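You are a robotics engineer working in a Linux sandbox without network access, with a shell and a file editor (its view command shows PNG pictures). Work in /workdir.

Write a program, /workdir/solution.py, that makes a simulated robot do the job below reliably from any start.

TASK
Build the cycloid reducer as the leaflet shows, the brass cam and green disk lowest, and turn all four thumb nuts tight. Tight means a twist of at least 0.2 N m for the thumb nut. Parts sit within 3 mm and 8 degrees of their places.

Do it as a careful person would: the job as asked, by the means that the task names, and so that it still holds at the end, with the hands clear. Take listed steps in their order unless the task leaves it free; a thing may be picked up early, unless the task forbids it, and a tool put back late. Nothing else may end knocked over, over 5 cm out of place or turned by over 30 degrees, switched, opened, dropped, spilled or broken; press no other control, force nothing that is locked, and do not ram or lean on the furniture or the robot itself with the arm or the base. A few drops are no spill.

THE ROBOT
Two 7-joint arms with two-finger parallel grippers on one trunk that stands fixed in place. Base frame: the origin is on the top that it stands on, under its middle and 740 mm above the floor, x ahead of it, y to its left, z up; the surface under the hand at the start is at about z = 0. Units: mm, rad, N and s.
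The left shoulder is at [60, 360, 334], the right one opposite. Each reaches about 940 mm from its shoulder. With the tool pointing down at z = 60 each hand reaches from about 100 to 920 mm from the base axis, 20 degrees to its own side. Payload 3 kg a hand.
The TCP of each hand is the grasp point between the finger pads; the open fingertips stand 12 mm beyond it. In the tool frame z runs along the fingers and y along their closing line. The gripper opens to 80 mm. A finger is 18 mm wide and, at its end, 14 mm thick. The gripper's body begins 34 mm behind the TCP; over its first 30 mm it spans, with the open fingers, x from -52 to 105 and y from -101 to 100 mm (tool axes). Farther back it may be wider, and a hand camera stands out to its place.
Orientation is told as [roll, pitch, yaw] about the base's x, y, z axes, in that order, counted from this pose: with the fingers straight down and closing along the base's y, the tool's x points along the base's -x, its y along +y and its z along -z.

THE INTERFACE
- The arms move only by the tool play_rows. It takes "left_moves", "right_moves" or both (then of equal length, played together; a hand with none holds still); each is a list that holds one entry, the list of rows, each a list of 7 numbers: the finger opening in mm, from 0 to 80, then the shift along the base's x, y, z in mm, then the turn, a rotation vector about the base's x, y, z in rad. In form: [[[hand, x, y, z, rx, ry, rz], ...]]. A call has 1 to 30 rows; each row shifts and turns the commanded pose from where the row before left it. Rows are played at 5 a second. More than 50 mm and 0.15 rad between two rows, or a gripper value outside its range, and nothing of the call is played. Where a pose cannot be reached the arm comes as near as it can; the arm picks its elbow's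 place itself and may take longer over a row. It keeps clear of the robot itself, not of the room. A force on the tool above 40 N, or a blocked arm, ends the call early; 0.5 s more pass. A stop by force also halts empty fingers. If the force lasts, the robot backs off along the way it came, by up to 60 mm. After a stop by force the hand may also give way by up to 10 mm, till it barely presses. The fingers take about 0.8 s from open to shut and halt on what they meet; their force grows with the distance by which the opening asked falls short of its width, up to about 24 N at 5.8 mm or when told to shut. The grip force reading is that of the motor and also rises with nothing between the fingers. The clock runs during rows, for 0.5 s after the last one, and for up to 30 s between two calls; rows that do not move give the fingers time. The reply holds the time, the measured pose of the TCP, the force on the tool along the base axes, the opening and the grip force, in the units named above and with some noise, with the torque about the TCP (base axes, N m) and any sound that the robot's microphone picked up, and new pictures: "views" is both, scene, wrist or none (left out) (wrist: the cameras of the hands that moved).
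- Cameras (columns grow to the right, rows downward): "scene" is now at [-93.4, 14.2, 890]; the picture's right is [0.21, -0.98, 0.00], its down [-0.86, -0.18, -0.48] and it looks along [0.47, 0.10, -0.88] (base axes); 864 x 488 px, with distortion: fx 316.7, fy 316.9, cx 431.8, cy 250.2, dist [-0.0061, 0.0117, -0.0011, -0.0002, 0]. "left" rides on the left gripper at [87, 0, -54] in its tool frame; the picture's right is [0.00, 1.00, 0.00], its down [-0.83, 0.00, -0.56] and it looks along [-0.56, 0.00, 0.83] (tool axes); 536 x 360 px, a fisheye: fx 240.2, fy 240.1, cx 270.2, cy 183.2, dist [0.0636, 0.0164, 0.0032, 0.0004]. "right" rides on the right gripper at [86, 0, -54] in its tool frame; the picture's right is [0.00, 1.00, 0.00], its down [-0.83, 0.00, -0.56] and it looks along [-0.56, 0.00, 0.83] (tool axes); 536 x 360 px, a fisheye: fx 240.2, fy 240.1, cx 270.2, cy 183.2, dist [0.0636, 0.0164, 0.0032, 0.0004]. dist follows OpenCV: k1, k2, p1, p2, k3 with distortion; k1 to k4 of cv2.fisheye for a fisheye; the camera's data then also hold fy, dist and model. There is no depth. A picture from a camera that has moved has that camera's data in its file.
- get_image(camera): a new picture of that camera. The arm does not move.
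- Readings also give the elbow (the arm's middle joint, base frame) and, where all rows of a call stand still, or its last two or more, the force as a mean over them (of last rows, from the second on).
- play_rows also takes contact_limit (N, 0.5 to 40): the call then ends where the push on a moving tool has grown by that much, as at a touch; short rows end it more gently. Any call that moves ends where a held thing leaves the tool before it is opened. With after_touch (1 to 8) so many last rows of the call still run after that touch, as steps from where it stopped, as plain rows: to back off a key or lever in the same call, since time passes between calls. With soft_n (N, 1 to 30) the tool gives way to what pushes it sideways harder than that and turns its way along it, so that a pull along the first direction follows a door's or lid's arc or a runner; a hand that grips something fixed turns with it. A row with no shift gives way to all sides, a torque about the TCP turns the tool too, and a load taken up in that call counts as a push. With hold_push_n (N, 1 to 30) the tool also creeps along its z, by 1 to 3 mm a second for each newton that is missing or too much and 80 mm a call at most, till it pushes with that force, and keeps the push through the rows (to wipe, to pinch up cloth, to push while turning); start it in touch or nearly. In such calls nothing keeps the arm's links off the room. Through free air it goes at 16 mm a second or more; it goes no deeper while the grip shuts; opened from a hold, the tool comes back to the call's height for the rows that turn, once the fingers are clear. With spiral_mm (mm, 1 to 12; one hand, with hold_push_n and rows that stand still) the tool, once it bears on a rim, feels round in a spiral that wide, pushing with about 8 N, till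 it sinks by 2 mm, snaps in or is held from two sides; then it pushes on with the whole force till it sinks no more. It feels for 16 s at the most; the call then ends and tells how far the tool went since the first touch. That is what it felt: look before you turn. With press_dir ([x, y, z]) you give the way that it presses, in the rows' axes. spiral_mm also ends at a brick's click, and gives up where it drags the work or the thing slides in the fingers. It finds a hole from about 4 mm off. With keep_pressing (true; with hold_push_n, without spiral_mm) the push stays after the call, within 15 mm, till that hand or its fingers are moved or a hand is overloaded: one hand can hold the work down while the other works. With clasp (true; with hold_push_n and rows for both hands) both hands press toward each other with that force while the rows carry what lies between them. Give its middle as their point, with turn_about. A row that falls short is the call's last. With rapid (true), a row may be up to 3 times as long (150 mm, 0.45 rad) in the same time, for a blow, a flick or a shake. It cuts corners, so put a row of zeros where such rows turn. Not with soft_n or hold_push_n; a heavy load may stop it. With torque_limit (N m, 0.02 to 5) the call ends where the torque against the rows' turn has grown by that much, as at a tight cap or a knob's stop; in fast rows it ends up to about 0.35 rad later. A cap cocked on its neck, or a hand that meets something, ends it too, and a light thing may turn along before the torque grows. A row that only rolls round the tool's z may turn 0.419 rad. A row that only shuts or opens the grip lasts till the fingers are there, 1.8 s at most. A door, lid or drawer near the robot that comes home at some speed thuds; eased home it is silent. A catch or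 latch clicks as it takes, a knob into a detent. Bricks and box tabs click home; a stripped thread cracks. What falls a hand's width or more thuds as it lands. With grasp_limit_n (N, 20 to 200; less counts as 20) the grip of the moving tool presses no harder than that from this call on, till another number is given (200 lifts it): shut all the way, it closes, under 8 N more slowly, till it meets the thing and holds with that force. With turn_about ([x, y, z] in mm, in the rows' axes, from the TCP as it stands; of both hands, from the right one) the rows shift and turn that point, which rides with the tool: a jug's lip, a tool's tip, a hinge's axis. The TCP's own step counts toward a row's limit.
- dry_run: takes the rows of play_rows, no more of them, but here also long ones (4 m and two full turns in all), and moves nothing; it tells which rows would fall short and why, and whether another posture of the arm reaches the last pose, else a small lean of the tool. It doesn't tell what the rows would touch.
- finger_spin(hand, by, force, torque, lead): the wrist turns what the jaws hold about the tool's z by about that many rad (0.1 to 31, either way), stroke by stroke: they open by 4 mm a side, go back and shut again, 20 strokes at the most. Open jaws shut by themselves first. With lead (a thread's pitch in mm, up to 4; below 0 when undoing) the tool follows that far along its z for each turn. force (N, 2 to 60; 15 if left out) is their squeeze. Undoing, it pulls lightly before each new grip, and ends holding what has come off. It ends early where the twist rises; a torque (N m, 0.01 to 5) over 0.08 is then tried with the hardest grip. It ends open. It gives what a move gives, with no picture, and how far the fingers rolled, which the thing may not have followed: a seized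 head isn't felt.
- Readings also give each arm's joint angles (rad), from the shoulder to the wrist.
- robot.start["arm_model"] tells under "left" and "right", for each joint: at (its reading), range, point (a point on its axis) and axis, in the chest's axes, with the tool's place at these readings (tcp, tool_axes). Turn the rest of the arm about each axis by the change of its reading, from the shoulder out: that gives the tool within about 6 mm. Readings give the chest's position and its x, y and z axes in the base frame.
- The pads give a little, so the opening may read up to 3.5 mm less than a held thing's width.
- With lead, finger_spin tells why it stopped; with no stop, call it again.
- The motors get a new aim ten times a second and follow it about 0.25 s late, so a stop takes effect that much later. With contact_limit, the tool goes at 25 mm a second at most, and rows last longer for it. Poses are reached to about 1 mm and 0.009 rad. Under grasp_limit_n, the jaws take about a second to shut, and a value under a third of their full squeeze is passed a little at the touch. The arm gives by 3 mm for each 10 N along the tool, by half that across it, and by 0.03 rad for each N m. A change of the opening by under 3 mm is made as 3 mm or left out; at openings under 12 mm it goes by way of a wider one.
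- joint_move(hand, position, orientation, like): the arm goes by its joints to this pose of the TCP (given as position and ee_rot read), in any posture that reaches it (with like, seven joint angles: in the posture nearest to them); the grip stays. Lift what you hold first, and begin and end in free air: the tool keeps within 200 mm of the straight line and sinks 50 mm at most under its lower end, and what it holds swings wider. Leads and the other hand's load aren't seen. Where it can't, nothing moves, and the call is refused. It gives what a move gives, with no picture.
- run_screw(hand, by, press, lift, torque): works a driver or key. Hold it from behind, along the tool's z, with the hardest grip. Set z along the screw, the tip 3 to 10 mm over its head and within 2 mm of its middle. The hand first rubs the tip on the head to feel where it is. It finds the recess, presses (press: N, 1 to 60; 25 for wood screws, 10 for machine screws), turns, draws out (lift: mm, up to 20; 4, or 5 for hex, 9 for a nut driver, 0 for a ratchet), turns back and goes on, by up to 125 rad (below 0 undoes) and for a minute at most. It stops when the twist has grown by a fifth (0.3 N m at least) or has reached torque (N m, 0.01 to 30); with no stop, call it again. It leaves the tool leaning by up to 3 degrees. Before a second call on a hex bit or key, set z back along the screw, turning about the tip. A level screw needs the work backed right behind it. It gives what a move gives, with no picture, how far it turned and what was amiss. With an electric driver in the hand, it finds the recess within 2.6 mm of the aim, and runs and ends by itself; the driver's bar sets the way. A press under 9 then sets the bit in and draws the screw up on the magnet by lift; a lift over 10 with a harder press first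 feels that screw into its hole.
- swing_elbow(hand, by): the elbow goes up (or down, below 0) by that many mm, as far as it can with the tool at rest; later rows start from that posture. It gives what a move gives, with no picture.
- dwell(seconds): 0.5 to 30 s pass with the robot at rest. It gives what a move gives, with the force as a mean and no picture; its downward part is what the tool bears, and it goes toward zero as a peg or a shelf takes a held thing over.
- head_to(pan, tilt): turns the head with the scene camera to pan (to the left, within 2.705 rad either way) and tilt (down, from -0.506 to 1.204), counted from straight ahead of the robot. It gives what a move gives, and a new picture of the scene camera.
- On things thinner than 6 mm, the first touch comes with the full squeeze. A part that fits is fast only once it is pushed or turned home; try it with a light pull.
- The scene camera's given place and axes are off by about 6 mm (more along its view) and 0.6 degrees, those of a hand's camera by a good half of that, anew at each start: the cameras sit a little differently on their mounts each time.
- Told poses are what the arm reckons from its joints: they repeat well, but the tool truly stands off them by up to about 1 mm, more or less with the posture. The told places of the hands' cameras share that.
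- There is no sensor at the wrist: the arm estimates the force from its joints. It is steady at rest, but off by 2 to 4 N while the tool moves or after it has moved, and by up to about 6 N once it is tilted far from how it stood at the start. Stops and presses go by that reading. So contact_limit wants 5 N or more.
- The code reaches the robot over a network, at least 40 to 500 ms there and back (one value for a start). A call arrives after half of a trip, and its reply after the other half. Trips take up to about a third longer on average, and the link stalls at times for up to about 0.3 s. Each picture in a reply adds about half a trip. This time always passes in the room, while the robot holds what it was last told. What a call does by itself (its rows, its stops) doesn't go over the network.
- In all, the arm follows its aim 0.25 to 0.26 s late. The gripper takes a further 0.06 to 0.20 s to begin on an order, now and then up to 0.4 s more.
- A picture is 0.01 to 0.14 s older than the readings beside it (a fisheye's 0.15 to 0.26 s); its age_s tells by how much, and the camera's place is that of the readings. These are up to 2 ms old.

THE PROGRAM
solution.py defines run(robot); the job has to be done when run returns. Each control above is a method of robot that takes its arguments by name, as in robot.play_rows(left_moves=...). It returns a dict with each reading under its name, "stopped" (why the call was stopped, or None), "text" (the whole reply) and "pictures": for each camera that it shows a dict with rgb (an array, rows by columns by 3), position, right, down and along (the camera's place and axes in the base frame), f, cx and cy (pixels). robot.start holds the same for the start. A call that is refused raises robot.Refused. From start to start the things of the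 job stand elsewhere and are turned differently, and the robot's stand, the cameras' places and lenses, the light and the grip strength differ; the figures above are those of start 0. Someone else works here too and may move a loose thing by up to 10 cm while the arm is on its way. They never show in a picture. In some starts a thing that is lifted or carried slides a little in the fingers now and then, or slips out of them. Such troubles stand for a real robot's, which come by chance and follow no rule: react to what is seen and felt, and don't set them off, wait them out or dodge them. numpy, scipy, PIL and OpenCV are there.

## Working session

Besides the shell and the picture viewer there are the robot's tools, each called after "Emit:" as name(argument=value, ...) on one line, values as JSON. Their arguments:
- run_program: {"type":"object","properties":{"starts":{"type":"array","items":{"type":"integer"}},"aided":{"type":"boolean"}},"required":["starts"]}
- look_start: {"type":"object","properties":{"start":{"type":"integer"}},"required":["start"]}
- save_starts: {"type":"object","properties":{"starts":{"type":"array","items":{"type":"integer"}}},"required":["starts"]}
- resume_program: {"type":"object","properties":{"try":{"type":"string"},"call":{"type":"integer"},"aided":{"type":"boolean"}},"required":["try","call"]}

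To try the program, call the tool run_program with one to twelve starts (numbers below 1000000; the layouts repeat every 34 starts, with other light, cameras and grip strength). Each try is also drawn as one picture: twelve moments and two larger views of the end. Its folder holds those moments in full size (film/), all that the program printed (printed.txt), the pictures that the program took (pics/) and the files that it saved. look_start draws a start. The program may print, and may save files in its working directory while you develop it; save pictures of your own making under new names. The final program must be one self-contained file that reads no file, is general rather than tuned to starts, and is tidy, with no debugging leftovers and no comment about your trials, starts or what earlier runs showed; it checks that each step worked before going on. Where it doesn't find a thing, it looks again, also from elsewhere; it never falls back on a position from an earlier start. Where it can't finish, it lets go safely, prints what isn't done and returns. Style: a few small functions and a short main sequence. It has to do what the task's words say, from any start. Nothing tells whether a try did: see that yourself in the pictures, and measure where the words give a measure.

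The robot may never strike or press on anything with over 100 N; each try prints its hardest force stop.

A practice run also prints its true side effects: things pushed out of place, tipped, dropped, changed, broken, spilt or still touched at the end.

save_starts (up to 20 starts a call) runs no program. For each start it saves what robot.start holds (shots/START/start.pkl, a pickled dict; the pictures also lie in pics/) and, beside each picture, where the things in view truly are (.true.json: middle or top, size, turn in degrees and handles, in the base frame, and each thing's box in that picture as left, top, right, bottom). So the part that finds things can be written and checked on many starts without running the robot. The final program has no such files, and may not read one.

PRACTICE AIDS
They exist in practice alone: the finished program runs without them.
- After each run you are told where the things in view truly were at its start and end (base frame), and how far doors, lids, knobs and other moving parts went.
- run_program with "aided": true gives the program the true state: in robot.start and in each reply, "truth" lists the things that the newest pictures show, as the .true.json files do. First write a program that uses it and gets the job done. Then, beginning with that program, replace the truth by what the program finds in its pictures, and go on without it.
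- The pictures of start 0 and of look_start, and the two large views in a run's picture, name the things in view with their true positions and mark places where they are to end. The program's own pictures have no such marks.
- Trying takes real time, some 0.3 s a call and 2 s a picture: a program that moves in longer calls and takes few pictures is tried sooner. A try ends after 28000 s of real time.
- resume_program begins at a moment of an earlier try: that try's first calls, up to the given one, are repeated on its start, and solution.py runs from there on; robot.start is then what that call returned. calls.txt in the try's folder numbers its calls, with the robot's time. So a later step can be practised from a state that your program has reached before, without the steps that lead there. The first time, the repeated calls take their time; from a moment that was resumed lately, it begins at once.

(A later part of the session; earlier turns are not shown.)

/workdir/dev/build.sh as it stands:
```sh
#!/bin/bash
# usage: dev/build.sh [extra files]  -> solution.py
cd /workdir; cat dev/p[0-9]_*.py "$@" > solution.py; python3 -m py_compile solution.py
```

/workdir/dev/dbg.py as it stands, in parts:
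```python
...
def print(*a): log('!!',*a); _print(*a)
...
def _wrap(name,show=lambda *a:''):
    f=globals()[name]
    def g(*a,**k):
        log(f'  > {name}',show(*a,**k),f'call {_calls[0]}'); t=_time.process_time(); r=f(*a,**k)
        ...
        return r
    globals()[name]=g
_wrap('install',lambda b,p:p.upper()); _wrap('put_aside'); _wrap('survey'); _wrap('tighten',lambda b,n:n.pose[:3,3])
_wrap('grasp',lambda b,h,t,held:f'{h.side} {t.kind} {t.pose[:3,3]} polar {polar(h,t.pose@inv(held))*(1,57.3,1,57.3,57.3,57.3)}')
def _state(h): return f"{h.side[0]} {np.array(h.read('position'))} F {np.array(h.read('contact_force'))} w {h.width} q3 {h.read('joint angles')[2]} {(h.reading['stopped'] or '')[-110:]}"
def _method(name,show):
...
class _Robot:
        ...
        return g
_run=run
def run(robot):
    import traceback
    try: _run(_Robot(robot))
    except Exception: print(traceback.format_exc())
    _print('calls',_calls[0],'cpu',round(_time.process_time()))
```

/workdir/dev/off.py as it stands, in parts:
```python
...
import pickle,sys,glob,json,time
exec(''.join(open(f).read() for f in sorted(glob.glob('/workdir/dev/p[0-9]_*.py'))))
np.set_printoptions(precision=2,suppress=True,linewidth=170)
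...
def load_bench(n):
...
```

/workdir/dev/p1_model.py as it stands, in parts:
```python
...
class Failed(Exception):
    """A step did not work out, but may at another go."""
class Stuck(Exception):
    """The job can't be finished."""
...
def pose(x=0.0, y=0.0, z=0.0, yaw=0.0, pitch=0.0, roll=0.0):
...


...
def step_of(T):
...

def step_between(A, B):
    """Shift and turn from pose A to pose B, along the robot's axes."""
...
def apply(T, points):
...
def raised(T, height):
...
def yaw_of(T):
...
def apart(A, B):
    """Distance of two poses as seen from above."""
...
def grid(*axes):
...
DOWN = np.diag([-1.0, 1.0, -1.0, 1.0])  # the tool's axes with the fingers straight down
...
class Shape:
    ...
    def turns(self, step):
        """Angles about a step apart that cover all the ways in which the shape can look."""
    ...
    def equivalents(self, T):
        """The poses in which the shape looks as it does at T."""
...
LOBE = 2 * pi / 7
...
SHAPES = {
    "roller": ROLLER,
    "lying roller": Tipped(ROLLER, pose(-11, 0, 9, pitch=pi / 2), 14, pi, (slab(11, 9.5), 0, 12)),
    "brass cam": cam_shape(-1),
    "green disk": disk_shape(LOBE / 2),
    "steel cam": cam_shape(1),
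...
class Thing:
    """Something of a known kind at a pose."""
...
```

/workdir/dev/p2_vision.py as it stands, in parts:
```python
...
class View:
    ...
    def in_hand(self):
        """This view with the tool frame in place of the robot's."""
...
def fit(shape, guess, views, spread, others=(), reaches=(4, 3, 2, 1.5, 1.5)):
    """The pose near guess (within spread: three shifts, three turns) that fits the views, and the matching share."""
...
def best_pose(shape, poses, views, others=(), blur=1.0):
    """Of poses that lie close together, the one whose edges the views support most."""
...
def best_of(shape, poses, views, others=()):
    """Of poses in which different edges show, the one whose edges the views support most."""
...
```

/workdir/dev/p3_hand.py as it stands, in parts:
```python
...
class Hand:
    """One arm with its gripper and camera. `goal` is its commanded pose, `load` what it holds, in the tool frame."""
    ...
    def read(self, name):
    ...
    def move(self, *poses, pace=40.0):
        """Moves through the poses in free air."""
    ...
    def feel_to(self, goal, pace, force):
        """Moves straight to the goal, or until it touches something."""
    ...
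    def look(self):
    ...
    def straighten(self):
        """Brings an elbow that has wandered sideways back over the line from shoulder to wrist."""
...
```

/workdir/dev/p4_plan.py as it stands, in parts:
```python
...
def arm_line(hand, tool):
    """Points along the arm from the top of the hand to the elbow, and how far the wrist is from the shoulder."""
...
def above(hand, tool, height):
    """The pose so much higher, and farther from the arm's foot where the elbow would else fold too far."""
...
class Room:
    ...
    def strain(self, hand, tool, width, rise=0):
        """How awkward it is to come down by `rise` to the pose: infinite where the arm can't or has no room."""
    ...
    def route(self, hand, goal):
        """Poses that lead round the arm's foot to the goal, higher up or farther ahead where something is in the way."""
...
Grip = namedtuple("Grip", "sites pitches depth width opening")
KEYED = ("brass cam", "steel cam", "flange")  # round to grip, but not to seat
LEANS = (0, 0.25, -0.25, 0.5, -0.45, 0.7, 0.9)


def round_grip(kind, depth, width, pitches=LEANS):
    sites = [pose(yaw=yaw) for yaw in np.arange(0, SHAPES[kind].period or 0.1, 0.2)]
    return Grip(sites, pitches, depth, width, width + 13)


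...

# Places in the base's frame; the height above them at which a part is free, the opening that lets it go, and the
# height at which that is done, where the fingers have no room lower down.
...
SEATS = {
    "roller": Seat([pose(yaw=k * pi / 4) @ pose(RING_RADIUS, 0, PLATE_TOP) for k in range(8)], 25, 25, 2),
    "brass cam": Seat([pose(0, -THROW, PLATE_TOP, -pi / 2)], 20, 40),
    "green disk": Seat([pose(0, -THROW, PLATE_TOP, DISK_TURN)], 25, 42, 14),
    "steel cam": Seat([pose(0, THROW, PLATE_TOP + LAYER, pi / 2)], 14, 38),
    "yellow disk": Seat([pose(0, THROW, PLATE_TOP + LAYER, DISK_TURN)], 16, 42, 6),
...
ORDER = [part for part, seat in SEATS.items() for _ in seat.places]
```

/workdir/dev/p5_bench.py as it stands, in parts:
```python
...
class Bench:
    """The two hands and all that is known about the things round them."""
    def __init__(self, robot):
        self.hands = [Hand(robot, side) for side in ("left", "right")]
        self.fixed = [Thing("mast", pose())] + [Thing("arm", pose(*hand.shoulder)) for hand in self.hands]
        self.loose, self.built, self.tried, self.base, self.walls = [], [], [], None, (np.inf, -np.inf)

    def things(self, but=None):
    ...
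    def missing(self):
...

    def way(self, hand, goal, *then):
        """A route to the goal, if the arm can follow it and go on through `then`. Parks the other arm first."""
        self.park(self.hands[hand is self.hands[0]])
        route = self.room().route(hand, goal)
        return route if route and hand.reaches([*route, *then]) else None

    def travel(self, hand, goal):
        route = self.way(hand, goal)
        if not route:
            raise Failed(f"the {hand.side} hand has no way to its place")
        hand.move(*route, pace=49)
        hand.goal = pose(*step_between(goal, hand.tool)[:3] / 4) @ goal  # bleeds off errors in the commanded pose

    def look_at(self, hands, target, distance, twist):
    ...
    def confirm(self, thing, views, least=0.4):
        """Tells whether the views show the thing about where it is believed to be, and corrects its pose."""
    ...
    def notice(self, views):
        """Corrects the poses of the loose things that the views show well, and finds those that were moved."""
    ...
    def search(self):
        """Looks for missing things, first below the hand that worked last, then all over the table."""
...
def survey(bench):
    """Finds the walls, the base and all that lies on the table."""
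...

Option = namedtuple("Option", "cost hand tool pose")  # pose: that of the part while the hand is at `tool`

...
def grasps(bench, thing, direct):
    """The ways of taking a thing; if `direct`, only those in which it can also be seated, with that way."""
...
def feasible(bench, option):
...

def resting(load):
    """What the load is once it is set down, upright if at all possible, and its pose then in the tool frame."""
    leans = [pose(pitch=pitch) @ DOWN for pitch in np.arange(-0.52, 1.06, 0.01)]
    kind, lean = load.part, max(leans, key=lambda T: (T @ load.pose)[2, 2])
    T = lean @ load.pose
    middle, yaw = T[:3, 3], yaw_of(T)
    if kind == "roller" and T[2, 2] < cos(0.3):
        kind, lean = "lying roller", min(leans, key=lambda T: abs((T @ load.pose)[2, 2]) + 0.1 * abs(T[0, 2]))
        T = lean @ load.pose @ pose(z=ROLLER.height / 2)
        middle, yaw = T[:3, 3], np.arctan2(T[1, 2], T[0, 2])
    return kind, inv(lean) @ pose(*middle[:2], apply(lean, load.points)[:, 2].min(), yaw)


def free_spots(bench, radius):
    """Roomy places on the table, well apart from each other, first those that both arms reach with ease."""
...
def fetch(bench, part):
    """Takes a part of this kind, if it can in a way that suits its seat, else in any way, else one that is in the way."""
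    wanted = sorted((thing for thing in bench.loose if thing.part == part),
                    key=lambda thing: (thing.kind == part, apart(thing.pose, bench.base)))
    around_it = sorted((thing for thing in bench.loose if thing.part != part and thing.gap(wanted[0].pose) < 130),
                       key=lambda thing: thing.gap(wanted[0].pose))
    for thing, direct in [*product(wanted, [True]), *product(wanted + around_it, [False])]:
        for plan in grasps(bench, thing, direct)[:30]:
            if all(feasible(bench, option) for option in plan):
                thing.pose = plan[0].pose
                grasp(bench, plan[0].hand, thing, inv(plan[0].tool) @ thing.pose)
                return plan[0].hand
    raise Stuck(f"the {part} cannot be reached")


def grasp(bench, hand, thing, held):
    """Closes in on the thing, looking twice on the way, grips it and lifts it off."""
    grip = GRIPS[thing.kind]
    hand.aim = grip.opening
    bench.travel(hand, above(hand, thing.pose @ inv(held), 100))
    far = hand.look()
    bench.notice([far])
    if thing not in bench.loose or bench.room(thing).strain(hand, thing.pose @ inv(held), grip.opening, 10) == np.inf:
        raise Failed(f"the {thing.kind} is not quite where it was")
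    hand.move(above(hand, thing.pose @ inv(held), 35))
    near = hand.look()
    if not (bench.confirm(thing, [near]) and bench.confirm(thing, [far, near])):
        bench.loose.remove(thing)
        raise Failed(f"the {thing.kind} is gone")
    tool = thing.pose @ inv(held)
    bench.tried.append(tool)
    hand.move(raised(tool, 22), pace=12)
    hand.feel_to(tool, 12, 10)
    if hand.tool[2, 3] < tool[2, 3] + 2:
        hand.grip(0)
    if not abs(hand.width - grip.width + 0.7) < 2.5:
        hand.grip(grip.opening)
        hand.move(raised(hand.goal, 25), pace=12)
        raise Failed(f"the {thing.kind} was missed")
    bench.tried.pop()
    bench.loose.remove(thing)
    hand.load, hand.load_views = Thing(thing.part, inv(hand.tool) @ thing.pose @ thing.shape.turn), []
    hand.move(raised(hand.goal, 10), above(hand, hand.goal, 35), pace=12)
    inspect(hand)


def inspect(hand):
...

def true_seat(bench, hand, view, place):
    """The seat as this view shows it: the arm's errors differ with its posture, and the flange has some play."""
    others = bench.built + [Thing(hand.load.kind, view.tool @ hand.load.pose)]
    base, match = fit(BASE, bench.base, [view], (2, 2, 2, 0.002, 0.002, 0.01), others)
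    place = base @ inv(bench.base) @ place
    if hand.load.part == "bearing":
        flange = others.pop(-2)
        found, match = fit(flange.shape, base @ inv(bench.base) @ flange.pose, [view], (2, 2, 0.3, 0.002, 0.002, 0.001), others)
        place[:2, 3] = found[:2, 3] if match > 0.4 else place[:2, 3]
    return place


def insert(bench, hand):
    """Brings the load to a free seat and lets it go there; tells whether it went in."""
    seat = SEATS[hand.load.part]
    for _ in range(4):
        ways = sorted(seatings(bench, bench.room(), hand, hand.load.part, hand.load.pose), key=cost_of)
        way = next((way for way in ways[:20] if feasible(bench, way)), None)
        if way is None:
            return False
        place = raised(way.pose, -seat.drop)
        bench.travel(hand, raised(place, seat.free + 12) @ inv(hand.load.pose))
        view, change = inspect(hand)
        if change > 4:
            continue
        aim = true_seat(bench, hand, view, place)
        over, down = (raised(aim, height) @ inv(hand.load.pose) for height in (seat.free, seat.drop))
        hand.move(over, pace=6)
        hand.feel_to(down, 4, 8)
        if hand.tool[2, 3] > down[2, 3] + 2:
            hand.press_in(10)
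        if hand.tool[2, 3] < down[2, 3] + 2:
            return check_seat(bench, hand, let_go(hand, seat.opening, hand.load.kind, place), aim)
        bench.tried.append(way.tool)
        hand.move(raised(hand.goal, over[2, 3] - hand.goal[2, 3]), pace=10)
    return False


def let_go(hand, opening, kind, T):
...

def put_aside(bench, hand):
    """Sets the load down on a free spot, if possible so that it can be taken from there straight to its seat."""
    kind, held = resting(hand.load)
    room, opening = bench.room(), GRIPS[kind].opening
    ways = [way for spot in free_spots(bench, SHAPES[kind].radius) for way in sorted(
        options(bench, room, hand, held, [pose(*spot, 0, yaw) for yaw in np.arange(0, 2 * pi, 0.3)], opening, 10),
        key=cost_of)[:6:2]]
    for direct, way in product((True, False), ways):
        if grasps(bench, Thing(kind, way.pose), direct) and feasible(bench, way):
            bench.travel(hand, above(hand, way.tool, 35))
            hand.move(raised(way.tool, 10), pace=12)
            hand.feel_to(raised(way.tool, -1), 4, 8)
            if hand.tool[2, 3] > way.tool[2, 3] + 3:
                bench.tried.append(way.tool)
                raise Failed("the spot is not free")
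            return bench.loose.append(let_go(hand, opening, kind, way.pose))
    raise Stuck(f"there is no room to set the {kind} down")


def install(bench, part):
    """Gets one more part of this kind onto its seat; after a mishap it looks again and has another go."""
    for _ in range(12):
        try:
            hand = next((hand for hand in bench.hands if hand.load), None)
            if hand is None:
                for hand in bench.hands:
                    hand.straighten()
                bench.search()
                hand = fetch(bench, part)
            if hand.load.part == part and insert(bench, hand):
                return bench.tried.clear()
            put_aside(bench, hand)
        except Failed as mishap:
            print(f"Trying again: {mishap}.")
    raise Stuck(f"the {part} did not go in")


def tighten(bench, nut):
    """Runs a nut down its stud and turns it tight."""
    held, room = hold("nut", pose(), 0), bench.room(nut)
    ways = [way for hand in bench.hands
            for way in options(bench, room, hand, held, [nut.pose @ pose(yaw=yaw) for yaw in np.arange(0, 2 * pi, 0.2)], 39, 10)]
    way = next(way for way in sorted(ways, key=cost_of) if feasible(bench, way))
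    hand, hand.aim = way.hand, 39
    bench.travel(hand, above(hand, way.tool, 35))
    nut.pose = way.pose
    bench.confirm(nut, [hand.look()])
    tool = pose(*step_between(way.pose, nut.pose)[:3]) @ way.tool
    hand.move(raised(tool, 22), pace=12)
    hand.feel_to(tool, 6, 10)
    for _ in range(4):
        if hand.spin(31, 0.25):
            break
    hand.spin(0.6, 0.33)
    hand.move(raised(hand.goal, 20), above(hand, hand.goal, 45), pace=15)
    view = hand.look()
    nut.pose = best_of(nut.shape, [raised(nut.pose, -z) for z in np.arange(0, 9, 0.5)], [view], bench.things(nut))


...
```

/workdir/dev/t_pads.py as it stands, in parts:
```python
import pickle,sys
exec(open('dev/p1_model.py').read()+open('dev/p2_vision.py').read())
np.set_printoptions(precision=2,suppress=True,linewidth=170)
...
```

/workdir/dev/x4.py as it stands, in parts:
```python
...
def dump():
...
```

```bash
cd /workdir
cat > dev/ed.py <<'E'
def sub(f,a,b):
    f='/workdir/dev/'+{1:'p1_model.py',2:'p2_vision.py',3:'p3_hand.py',4:'p4_plan.py',5:'p5_bench.py'}.get(f,f)
    s=open(f).read(); assert s.count(a)==1,(f,a,s.count(a)); open(f,'w').write(s.replace(a,b))
def between(f,a,z,b):
    # replaces from the start of a up to (not including) z
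    f='/workdir/dev/'+{1:'p1_model.py',2:'p2_vision.py',3:'p3_hand.py',4:'p4_plan.py',5:'p5_bench.py'}.get(f,f)
    s=open(f).read(); assert s.count(a)==1,(f,a,s.count(a)); i=s.index(a); j=s.index(z,i+1) if z else len(s); open(f,'w').write(s[:i]+b+s[j:])
E
cd dev; python3 - <<'E'
from ed import *
between(4,"def round_grip(","# Places in the base's frame",'''def round_grips(kind, depth, width):
    sites = [pose(yaw=yaw) for yaw in np.arange(0, SHAPES[kind].period or 0.1, 0.2)]
    cramped = [pose(yaw=yaw) @ pose(shift) for yaw in (0.065, 0.13) for shift in (0, 4, -4)]
    return [Grip(sites, LEANS, depth, width, width + 13), Grip(cramped, MORE_LEANS, depth, width, width + 8)]


def wall_grips(lobe):
    """One finger in a disk's bore, the other on a lobe of its rim."""
    sites = [pose(yaw=lobe) @ pose(30.6, yaw=yaw) for yaw in (pi / 2, -pi / 2)]
    return [Grip(sites, (0,), 4, 36, 46), Grip(sites, (0.4, -0.4, 0.55, 0.7, 0.85), 7, 36.3, 46)]


# The first grip of a kind is for seating it; the others get it out of cramped places.
GRIPS = {
    "roller": round_grips("roller", 14, 18),
    "lying roller": [Grip([pose(3)], (0, 0.3, -0.3, 0.6, 0.87), 16.5, 18, 31),
                     Grip([pose(yaw=pi / 2)], MORE_LEANS, 14, 22, 32)],
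    "brass cam": round_grips("brass cam", 6.5, 30), "steel cam": round_grips("steel cam", 6.5, 30),
    "green disk": wall_grips(LOBE / 2), "yellow disk": wall_grips(0),
    "flange": round_grips("flange", 18, 40), "bearing": round_grips("bearing", 9, 52),
    "cover": [Grip([pose(51), pose(51, yaw=pi)], (0, 0.25, -0.25, 0.5), 6.5, 17, 26)],
    "nut": round_grips("nut", 9.5, 26),
}


def hold(kind, site, pitch, depth):
    """The part's pose in the tool frame when the hand takes it at the site, leaning by pitch about its closing line."""
    turned = pose(pitch=pitch) @ DOWN
    pad = apply(turned, grid(np.linspace(-9, 9, 19), [0], np.linspace(-5, 12, 18)))
    lowest = pad[:, 2].min()
    middle = pad[pad[:, 2] < lowest + depth, 0].mean()
    return inv(site @ pose(-middle, 0, SHAPES[kind].height - depth - lowest) @ turned)


''')
sub(4,"LEANS = (0, 0.25, -0.25, 0.5, -0.45, 0.7, 0.9)\n","LEANS, MORE_LEANS = (0, 0.25, -0.25, 0.5, -0.45, 0.7, 0.9), np.arange(-0.48, 1.0, 0.12)\n")
between(5,'Option = namedtuple(',"def resting(",'''Way = namedtuple("Way", "cost hand tool pose")  # pose: that of the part while the hand is at `tool`
Plan = namedtuple("Plan", "cost grip picks ends")


def by_cost(ways):
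    return sorted(ways, key=lambda way: way.cost)


def count_alike(way, others):
    return sum(other.hand is way.hand and norm(step_between(way.tool, other.tool) * (1, 1, 1, 60, 60, 60)) < 12
               for other in others)


def ways_to(bench, room, hand, held, poses, width, rise):
    """The hand's ways of being at one of the poses with a part that has the pose `held` in the tool frame."""
    ways = [Way(room.strain(hand, T @ inv(held), width, rise), hand, T @ inv(held), T) for T in poses]
    return by_cost(way._replace(cost=way.cost + 10 * count_alike(way, bench.tried)) for way in ways if way.cost < np.inf)


def seatings(bench, room, hand, part, held):
    """The ways of bringing a held part to one of its free seats."""
    seat = SEATS[part]
    free = [bench.base @ place for place in seat.places
            if not any(thing.part == part and apart(thing.pose, bench.base @ place) < 10 for thing in bench.built)]
    poses = [raised(T, seat.drop) for place in free for T in SHAPES[part].equivalents(place)]
    return ways_to(bench, room, hand, held, poses, seat.opening, seat.free + 12 - seat.drop)


def plans_for(bench, thing, direct):
    """Plans for taking a thing; if `direct`, only those after which it can be seated without a new grip."""
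    room, plans = bench.room(thing), []
    for rank, grip in enumerate(GRIPS[thing.kind][:1 if direct else None]):
        for hand, site, pitch in product(bench.hands, grip.sites, grip.pitches):
            held = hold(thing.kind, site, pitch, grip.depth)
            picks = ways_to(bench, room, hand, held, thing.shape.equivalents(thing.pose), grip.opening, 10)
            ends = seatings(bench, room, hand, thing.part, held @ thing.shape.turn) if picks and direct else []
            if ends or picks and not direct:
                cost = 4 * rank + 6 * abs(pitch) + hand.goal[2, 3] / 400 + sum(way.cost for way in picks[:1] + ends[:1])
                plans.append(Plan(cost, grip, picks, ends))
    return by_cost(plans)


def choose(bench, ways, hover):
    """The first of the ways that the robot finds itself able to come down to from the height `hover`."""
    for way in ways:
        if not count_alike(way, bench.refused):
            if bench.route(way.hand, above(way.hand, way.tool, hover), way.tool):
                return way
            bench.refused.append(way)
    return None


''')
sub(5,"def way(self, hand, goal, *then):","def route(self, hand, goal, *then):")
sub(5,"        route = self.way(hand, goal)\n","        hand.straighten()\n        route = self.route(hand, goal)\n")
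sub(5,"        self.loose, self.built, self.tried, self.base, self.walls = [], [], [], None, (np.inf, -np.inf)\n",
"        self.loose, self.built, self.base, self.walls = [], [], None, (np.inf, -np.inf)\n        self.tried, self.refused = [], []  # ways that went wrong, and ways that the arms can't follow\n")
sub(5,"""        hand.goal = pose(*step_between(goal, hand.tool)[:3] / 4) @ goal  # bleeds off errors in the commanded pose
""","""        hand.goal = pose(*step_between(goal, hand.tool)[:3] / 4) @ goal  # bleeds off errors in the commanded pose
""")
between(5,"    for thing, direct in [*product(wanted","def true_seat(",'''    for thing, direct in [*product(wanted, [True]), *product(wanted + around_it, [False])]:
        for plan in plans_for(bench, thing, direct):
            pick = choose(bench, plan.picks, 100)
            if pick and (not direct or choose(bench, plan.ends, 35)):
                bench.tried.append(pick)
                thing.pose = pick.pose
                grasp(bench, pick.hand, thing, plan.grip, inv(pick.tool) @ pick.pose)
                return bench.tried.pop().hand
    raise Stuck(f"the {part} cannot be reached")


def grasp(bench, hand, thing, grip, held):
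    """Closes in on the thing, looking twice on the way, grips it and lifts it off."""
    hand.aim = grip.opening
    bench.travel(hand, above(hand, thing.pose @ inv(held), 100))
    far = hand.look()
    bench.notice([far])
    if thing not in bench.loose or bench.room(thing).strain(hand, thing.pose @ inv(held), grip.opening, 10) == np.inf:
        raise Failed(f"the {thing.kind} is not quite where it was")
    hand.move(above(hand, thing.pose @ inv(held), 35))
    near = hand.look()
    if not (bench.confirm(thing, [near]) and bench.confirm(thing, [far, near])):
        bench.loose.remove(thing)
        raise Failed(f"the {thing.kind} is gone")
    tool = thing.pose @ inv(held)
    hand.move(above(hand, tool, 22), pace=12)
    hand.feel_to(tool, 12, 10)
    if hand.tool[2, 3] < tool[2, 3] + 2:
        hand.grip(0)
    if not abs(hand.width - grip.width + 0.7) < 2.5:
        hand.grip(grip.opening)
        hand.move(above(hand, hand.goal, 25), pace=12)
        raise Failed(f"the {thing.kind} was missed")
    bench.loose.remove(thing)
    hand.load, hand.load_views = Thing(thing.part, inv(hand.tool) @ thing.pose @ thing.shape.turn), []
    hand.move(raised(hand.goal, 10), above(hand, hand.goal, 35), pace=12)
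    inspect(hand)


def inspect(hand):
    """Looks how the load sits in the fingers; gives the view and how far that is from what was believed."""
    load, view = hand.load, hand.look()
    shape, views = load.shape, [view.in_hand()]
    spread = 1, 1, 0.5, 0.02, 0.02, 1.5 / shape.radius if shape.period else 0.001
    T, match = fit(shape, load.pose, views, spread)
    if match < 0.75:
        shifts = np.linspace(-10, 10, 21)
        slides = [pose(x, 0, z, pitch=pitch) @ T for x, z, pitch in grid(shifts, shifts, np.linspace(-0.35, 0.35, 15))]
        slid, slid_match = fit(shape, best_pose(shape, slides, views, blur=1.5), views, spread)
        if slid_match > match + 0.08:
            T, hand.load_views = slid, []
    if load.part in KEYED:
        hand.load_views += views
        turned = best_of(shape, [T @ pose(yaw=yaw) for yaw in shape.turns(1.2 / shape.radius)], hand.load_views)
        T = fit(shape, turned if abs(yaw_of(inv(T) @ turned)) > 4 / shape.radius else T, views, spread)[0]
    change, load.pose = step_of(inv(load.pose) @ T), T
    return view, norm(change * (1, 1, 1, 30, 30, 30))


''')
sub(5,'''        ways = sorted(seatings(bench, bench.room(), hand, hand.load.part, hand.load.pose), key=cost_of)
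        way = next((way for way in ways[:20] if feasible(bench, way)), None)
''','''        way = choose(bench, seatings(bench, bench.room(), hand, hand.load.part, hand.load.pose), 35)
''')
sub(5,"        bench.tried.append(way.tool)\n        hand.move(raised(hand.goal, over","        bench.tried.append(way)\n        hand.move(raised(hand.goal, over")
between(5,"def put_aside(","def install(",'''def put_aside(bench, hand):
    """Sets the load down on a free spot, if possible so that it can be taken from there straight to its seat."""
    kind, held = resting(hand.load)
    room, opening = bench.room(), hand.width + 11
    turned = [[pose(*spot, 0, yaw) for yaw in np.arange(0, 2 * pi, 0.3)] for spot in free_spots(bench, SHAPES[kind].radius)]
    ways = [way for poses in turned for way in ways_to(bench, room, hand, held, poses, opening, 10)[:6:2]]
    for direct, way in product((True, False), ways):
        if plans_for(bench, Thing(kind, way.pose), direct) and choose(bench, [way], 35):
            bench.travel(hand, above(hand, way.tool, 35))
            hand.move(raised(way.tool, 10), pace=12)
            hand.feel_to(raised(way.tool, -1), 4, 8)
            if hand.tool[2, 3] > way.tool[2, 3] + 3:
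                bench.tried.append(way)
                raise Failed("the spot is not free")
            return bench.loose.append(let_go(hand, opening, kind, way.pose))
    raise Stuck(f"there is no room to set the {kind} down")


''')
sub(5,'''        try:
            hand = next((hand for hand in bench.hands if hand.load), None)
            if hand is None:
                for hand in bench.hands:
                    hand.straighten()
                bench.search()
''','''        bench.refused.clear()
        try:
            hand = next((hand for hand in bench.hands if hand.load), None)
            if hand is None:
                bench.search()
''')
between(5,'''    held, room = hold("nut"''',"    hand, hand.aim = way.hand",'''    held, room = hold("nut", pose(), 0, 9.5), bench.room(nut)
    poses = [nut.pose @ pose(yaw=yaw) for yaw in np.arange(0, 2 * pi, 0.2)]
    way = choose(bench, by_cost(way for hand in bench.hands for way in ways_to(bench, room, hand, held, poses, 39, 10)), 35)
''')
sub('t_plan.py',"p=grasps(B,th,True)","p=plans_for(B,th,True)")
sub('t_plan.py',"a,e=p[0];","a,e=p[0].picks[0],p[0].ends[0];")
sub('t_plan.py',"{a.cost:.0f}","{p[0].cost:.0f}")
sub('t_plan.py',"q=grasps(B,th,False)","q=plans_for(B,th,False)")
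sub('t_plan.py',"{q[0][0].hand.side[0]} {q[0][0].cost:.0f}]","{q[0].picks[0].hand.side[0]} {q[0].cost:.0f} n{sum(len(x.picks) for x in q)}]")
E
cat > t_plan.py <<'E'
from off import *
# offline: planning with no dry runs
for n in map(int,sys.argv[1:]):
    t=time.time(); B=load_bench(n); out=[]
    for part in ORDER:
        wanted=sorted((x for x in B.loose if x.part==part),key=lambda x:(x.kind==part,apart(x.pose,B.base)))
        if not wanted: out.append(f'MISSING {part}'); continue
        for th in wanted:
            p=plans_for(B,th,True)
            if p: break
        if p:
            a,e=p[0].picks[0],p[0].ends[0]; lean=np.arccos(np.clip(-a.tool[2,2],-1,1))
            if p[0].cost>11: out.append(f"{th.kind[:3]}{a.hand.side[0].upper()}{p[0].cost:.0f}"+(f"/{lean:.1f}" if lean>.01 else ''))
            place=raised(e.pose,-SEATS[part].drop)
        else:
            th=wanted[0]; q=plans_for(B,th,False); r=min(norm(th.pose[:2,3]-h.shoulder) for h in B.hands)
            out.append(f"[{th.kind} r{r:.0f} "+(f"{q[0].picks[0].hand.side[0]} {q[0].cost:.0f} n{sum(len(x.picks) for x in q)}]" if q else f'NONE {th.pose[:2,3]}]'))
            place=[B.base@P for P in SEATS[part].places if not any(x.part==part and apart(x.pose,B.base@P)<10 for x in B.built)][0]
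        B.loose.remove(th); B.built.append(Thing(part,place))
    print('L',n,' '.join(out),round(time.time()-t),'s',flush=True)
E
export OMP_NUM_THREADS=1 OPENBLAS_NUM_THREADS=1; python3 t_plan.py 1 18 2 3 6 7 > /tmp/a.txt & python3 t_plan.py 10 13 14 20 24 33 > /tmp/b.txt; wait; cat /tmp/a.txt /tmp/b.txt
```

```text
L 1 braL15/0.4 [green disk r198 l 11 n14] [yellow disk r371 l 2 n48] 40 s
L 18 rolR12/0.9 [roller r152 NONE [ 141.43 -231.87]] greL12 [yellow disk r223 r 1 n41] [bearing r130 NONE [ 174.17 -297.84]] MISSING nut 45 s
L 2 [green disk r206 r 2 n31] [steel cam r350 r 12 n8] 40 s
L 3 braR13/0.2 [yellow disk r152 l 13 n5] 50 s
L 6 [yellow disk r186 l 11 n12] 48 s
L 7 braL11/0.5 35 s
L 10 [lying roller r129 l 4 n1] [yellow disk r175 l 12 n9] nutR14/0.9 45 s
L 13 [lying roller r112 NONE [ 164.79 -400.88]] 41 s
L 14 nutR13/0.9 46 s
L 20 rolR11/0.7 [lying roller r171 l 5 n2] [green disk r183 r 2 n43] 37 s
L 24 braR13/0.2 [yellow disk r215 l 10 n17] 45 s
L 33 [green disk r234 r 1 n69] [yellow disk r191 r 8 n7] 40 s
```

```bash
cd /workdir/dev; python3 - <<'E'
from ed import *
sub('dbg.py',"_wrap('install',lambda b,p:p.upper()); _wrap('put_aside'); _wrap('survey'); _wrap('tighten',lambda b,n:n.pose[:3,3])\n",
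'''import pickle as _pk
def _dump(b):
    T=lambda ts:[(t.kind,t.pose) for t in ts]
    H=[{k:(T([v])[0] if k=='load' and v else v) for k,v in h.__dict__.items() if k not in ('robot','reading','load_views')} for h in b.hands]
    _pk.dump((T(b.fixed),T(b.loose),b.base,b.walls,T(b.built),H),open(f'state_{_calls[0]:04d}.pkl','wb')); return ''
def _restore(robot,data):
    fx,lo,base,walls,bu,H=_pk.loads(data); b=Bench.__new__(Bench); T=lambda ts:[Thing(*t) for t in ts]
    b.fixed,b.loose,b.built,b.base,b.walls,b.tried,b.refused,b.hands=T(fx),T(lo),T(bu),base,walls,[],[],[]
    r=robot.dwell(seconds=.5)
    for d in H:
        h=Hand.__new__(Hand); h.__dict__.update(d); h.robot,h.reading,h.load_views=robot,r,[]; h.load=h.load and Thing(*h.load); b.hands.append(h)
    return b
_wrap('install',lambda b,p:p.upper()+_dump(b)); _wrap('put_aside'); _wrap('survey'); _wrap('tighten',lambda b,n,*a:str(n.pose[:3,3])+_dump(b))
''')
sub('dbg.py',"lambda b,h,t,held:f'{h.side}","lambda b,h,t,g,held:f'{h.side}")
sub('dbg.py',"q3 {h.read('joint angles')[2]} ","el {norm(h.read('elbow')-arm_line(h,h.tool)[0][-1]):.0f} ")
sub('dbg.py',"_run=run\ndef run(robot):\n    import traceback\n    try: _run(_Robot(robot))","_run=run\ndef run(robot):\n    import traceback\n    try: globals().get('main',_run)(_Robot(robot))")
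sub('dbg.py',"    _print('calls'","    _print('calls'")
E
cat > x_survey.py <<'E'

def main(robot):
    bench=Bench(robot); survey(bench); print('missing after survey',dict(bench.missing()),'walls',np.round(bench.walls),'base',step_of(bench.base)[[0,1,5]]*(1,1,57.3))
    try: bench.search()
    except Stuck as e: print(e)
    _dump(bench)
E
cat > mkres.py <<'E'
# mkres.py RUNDIR CALL -> dev/res.py defining STATE (bytes)
import sys,glob
f=glob.glob(f'/workdir/runs/{sys.argv[1]}*/state_{int(sys.argv[2]):04d}.pkl')[0]
open('/workdir/dev/res.py','w').write(f"\nSTATE={open(f,'rb').read()!r}\n")
E
cd ..; dev/build.sh dev/dbg.py dev/x_survey.py
```

```text
(no output)
```

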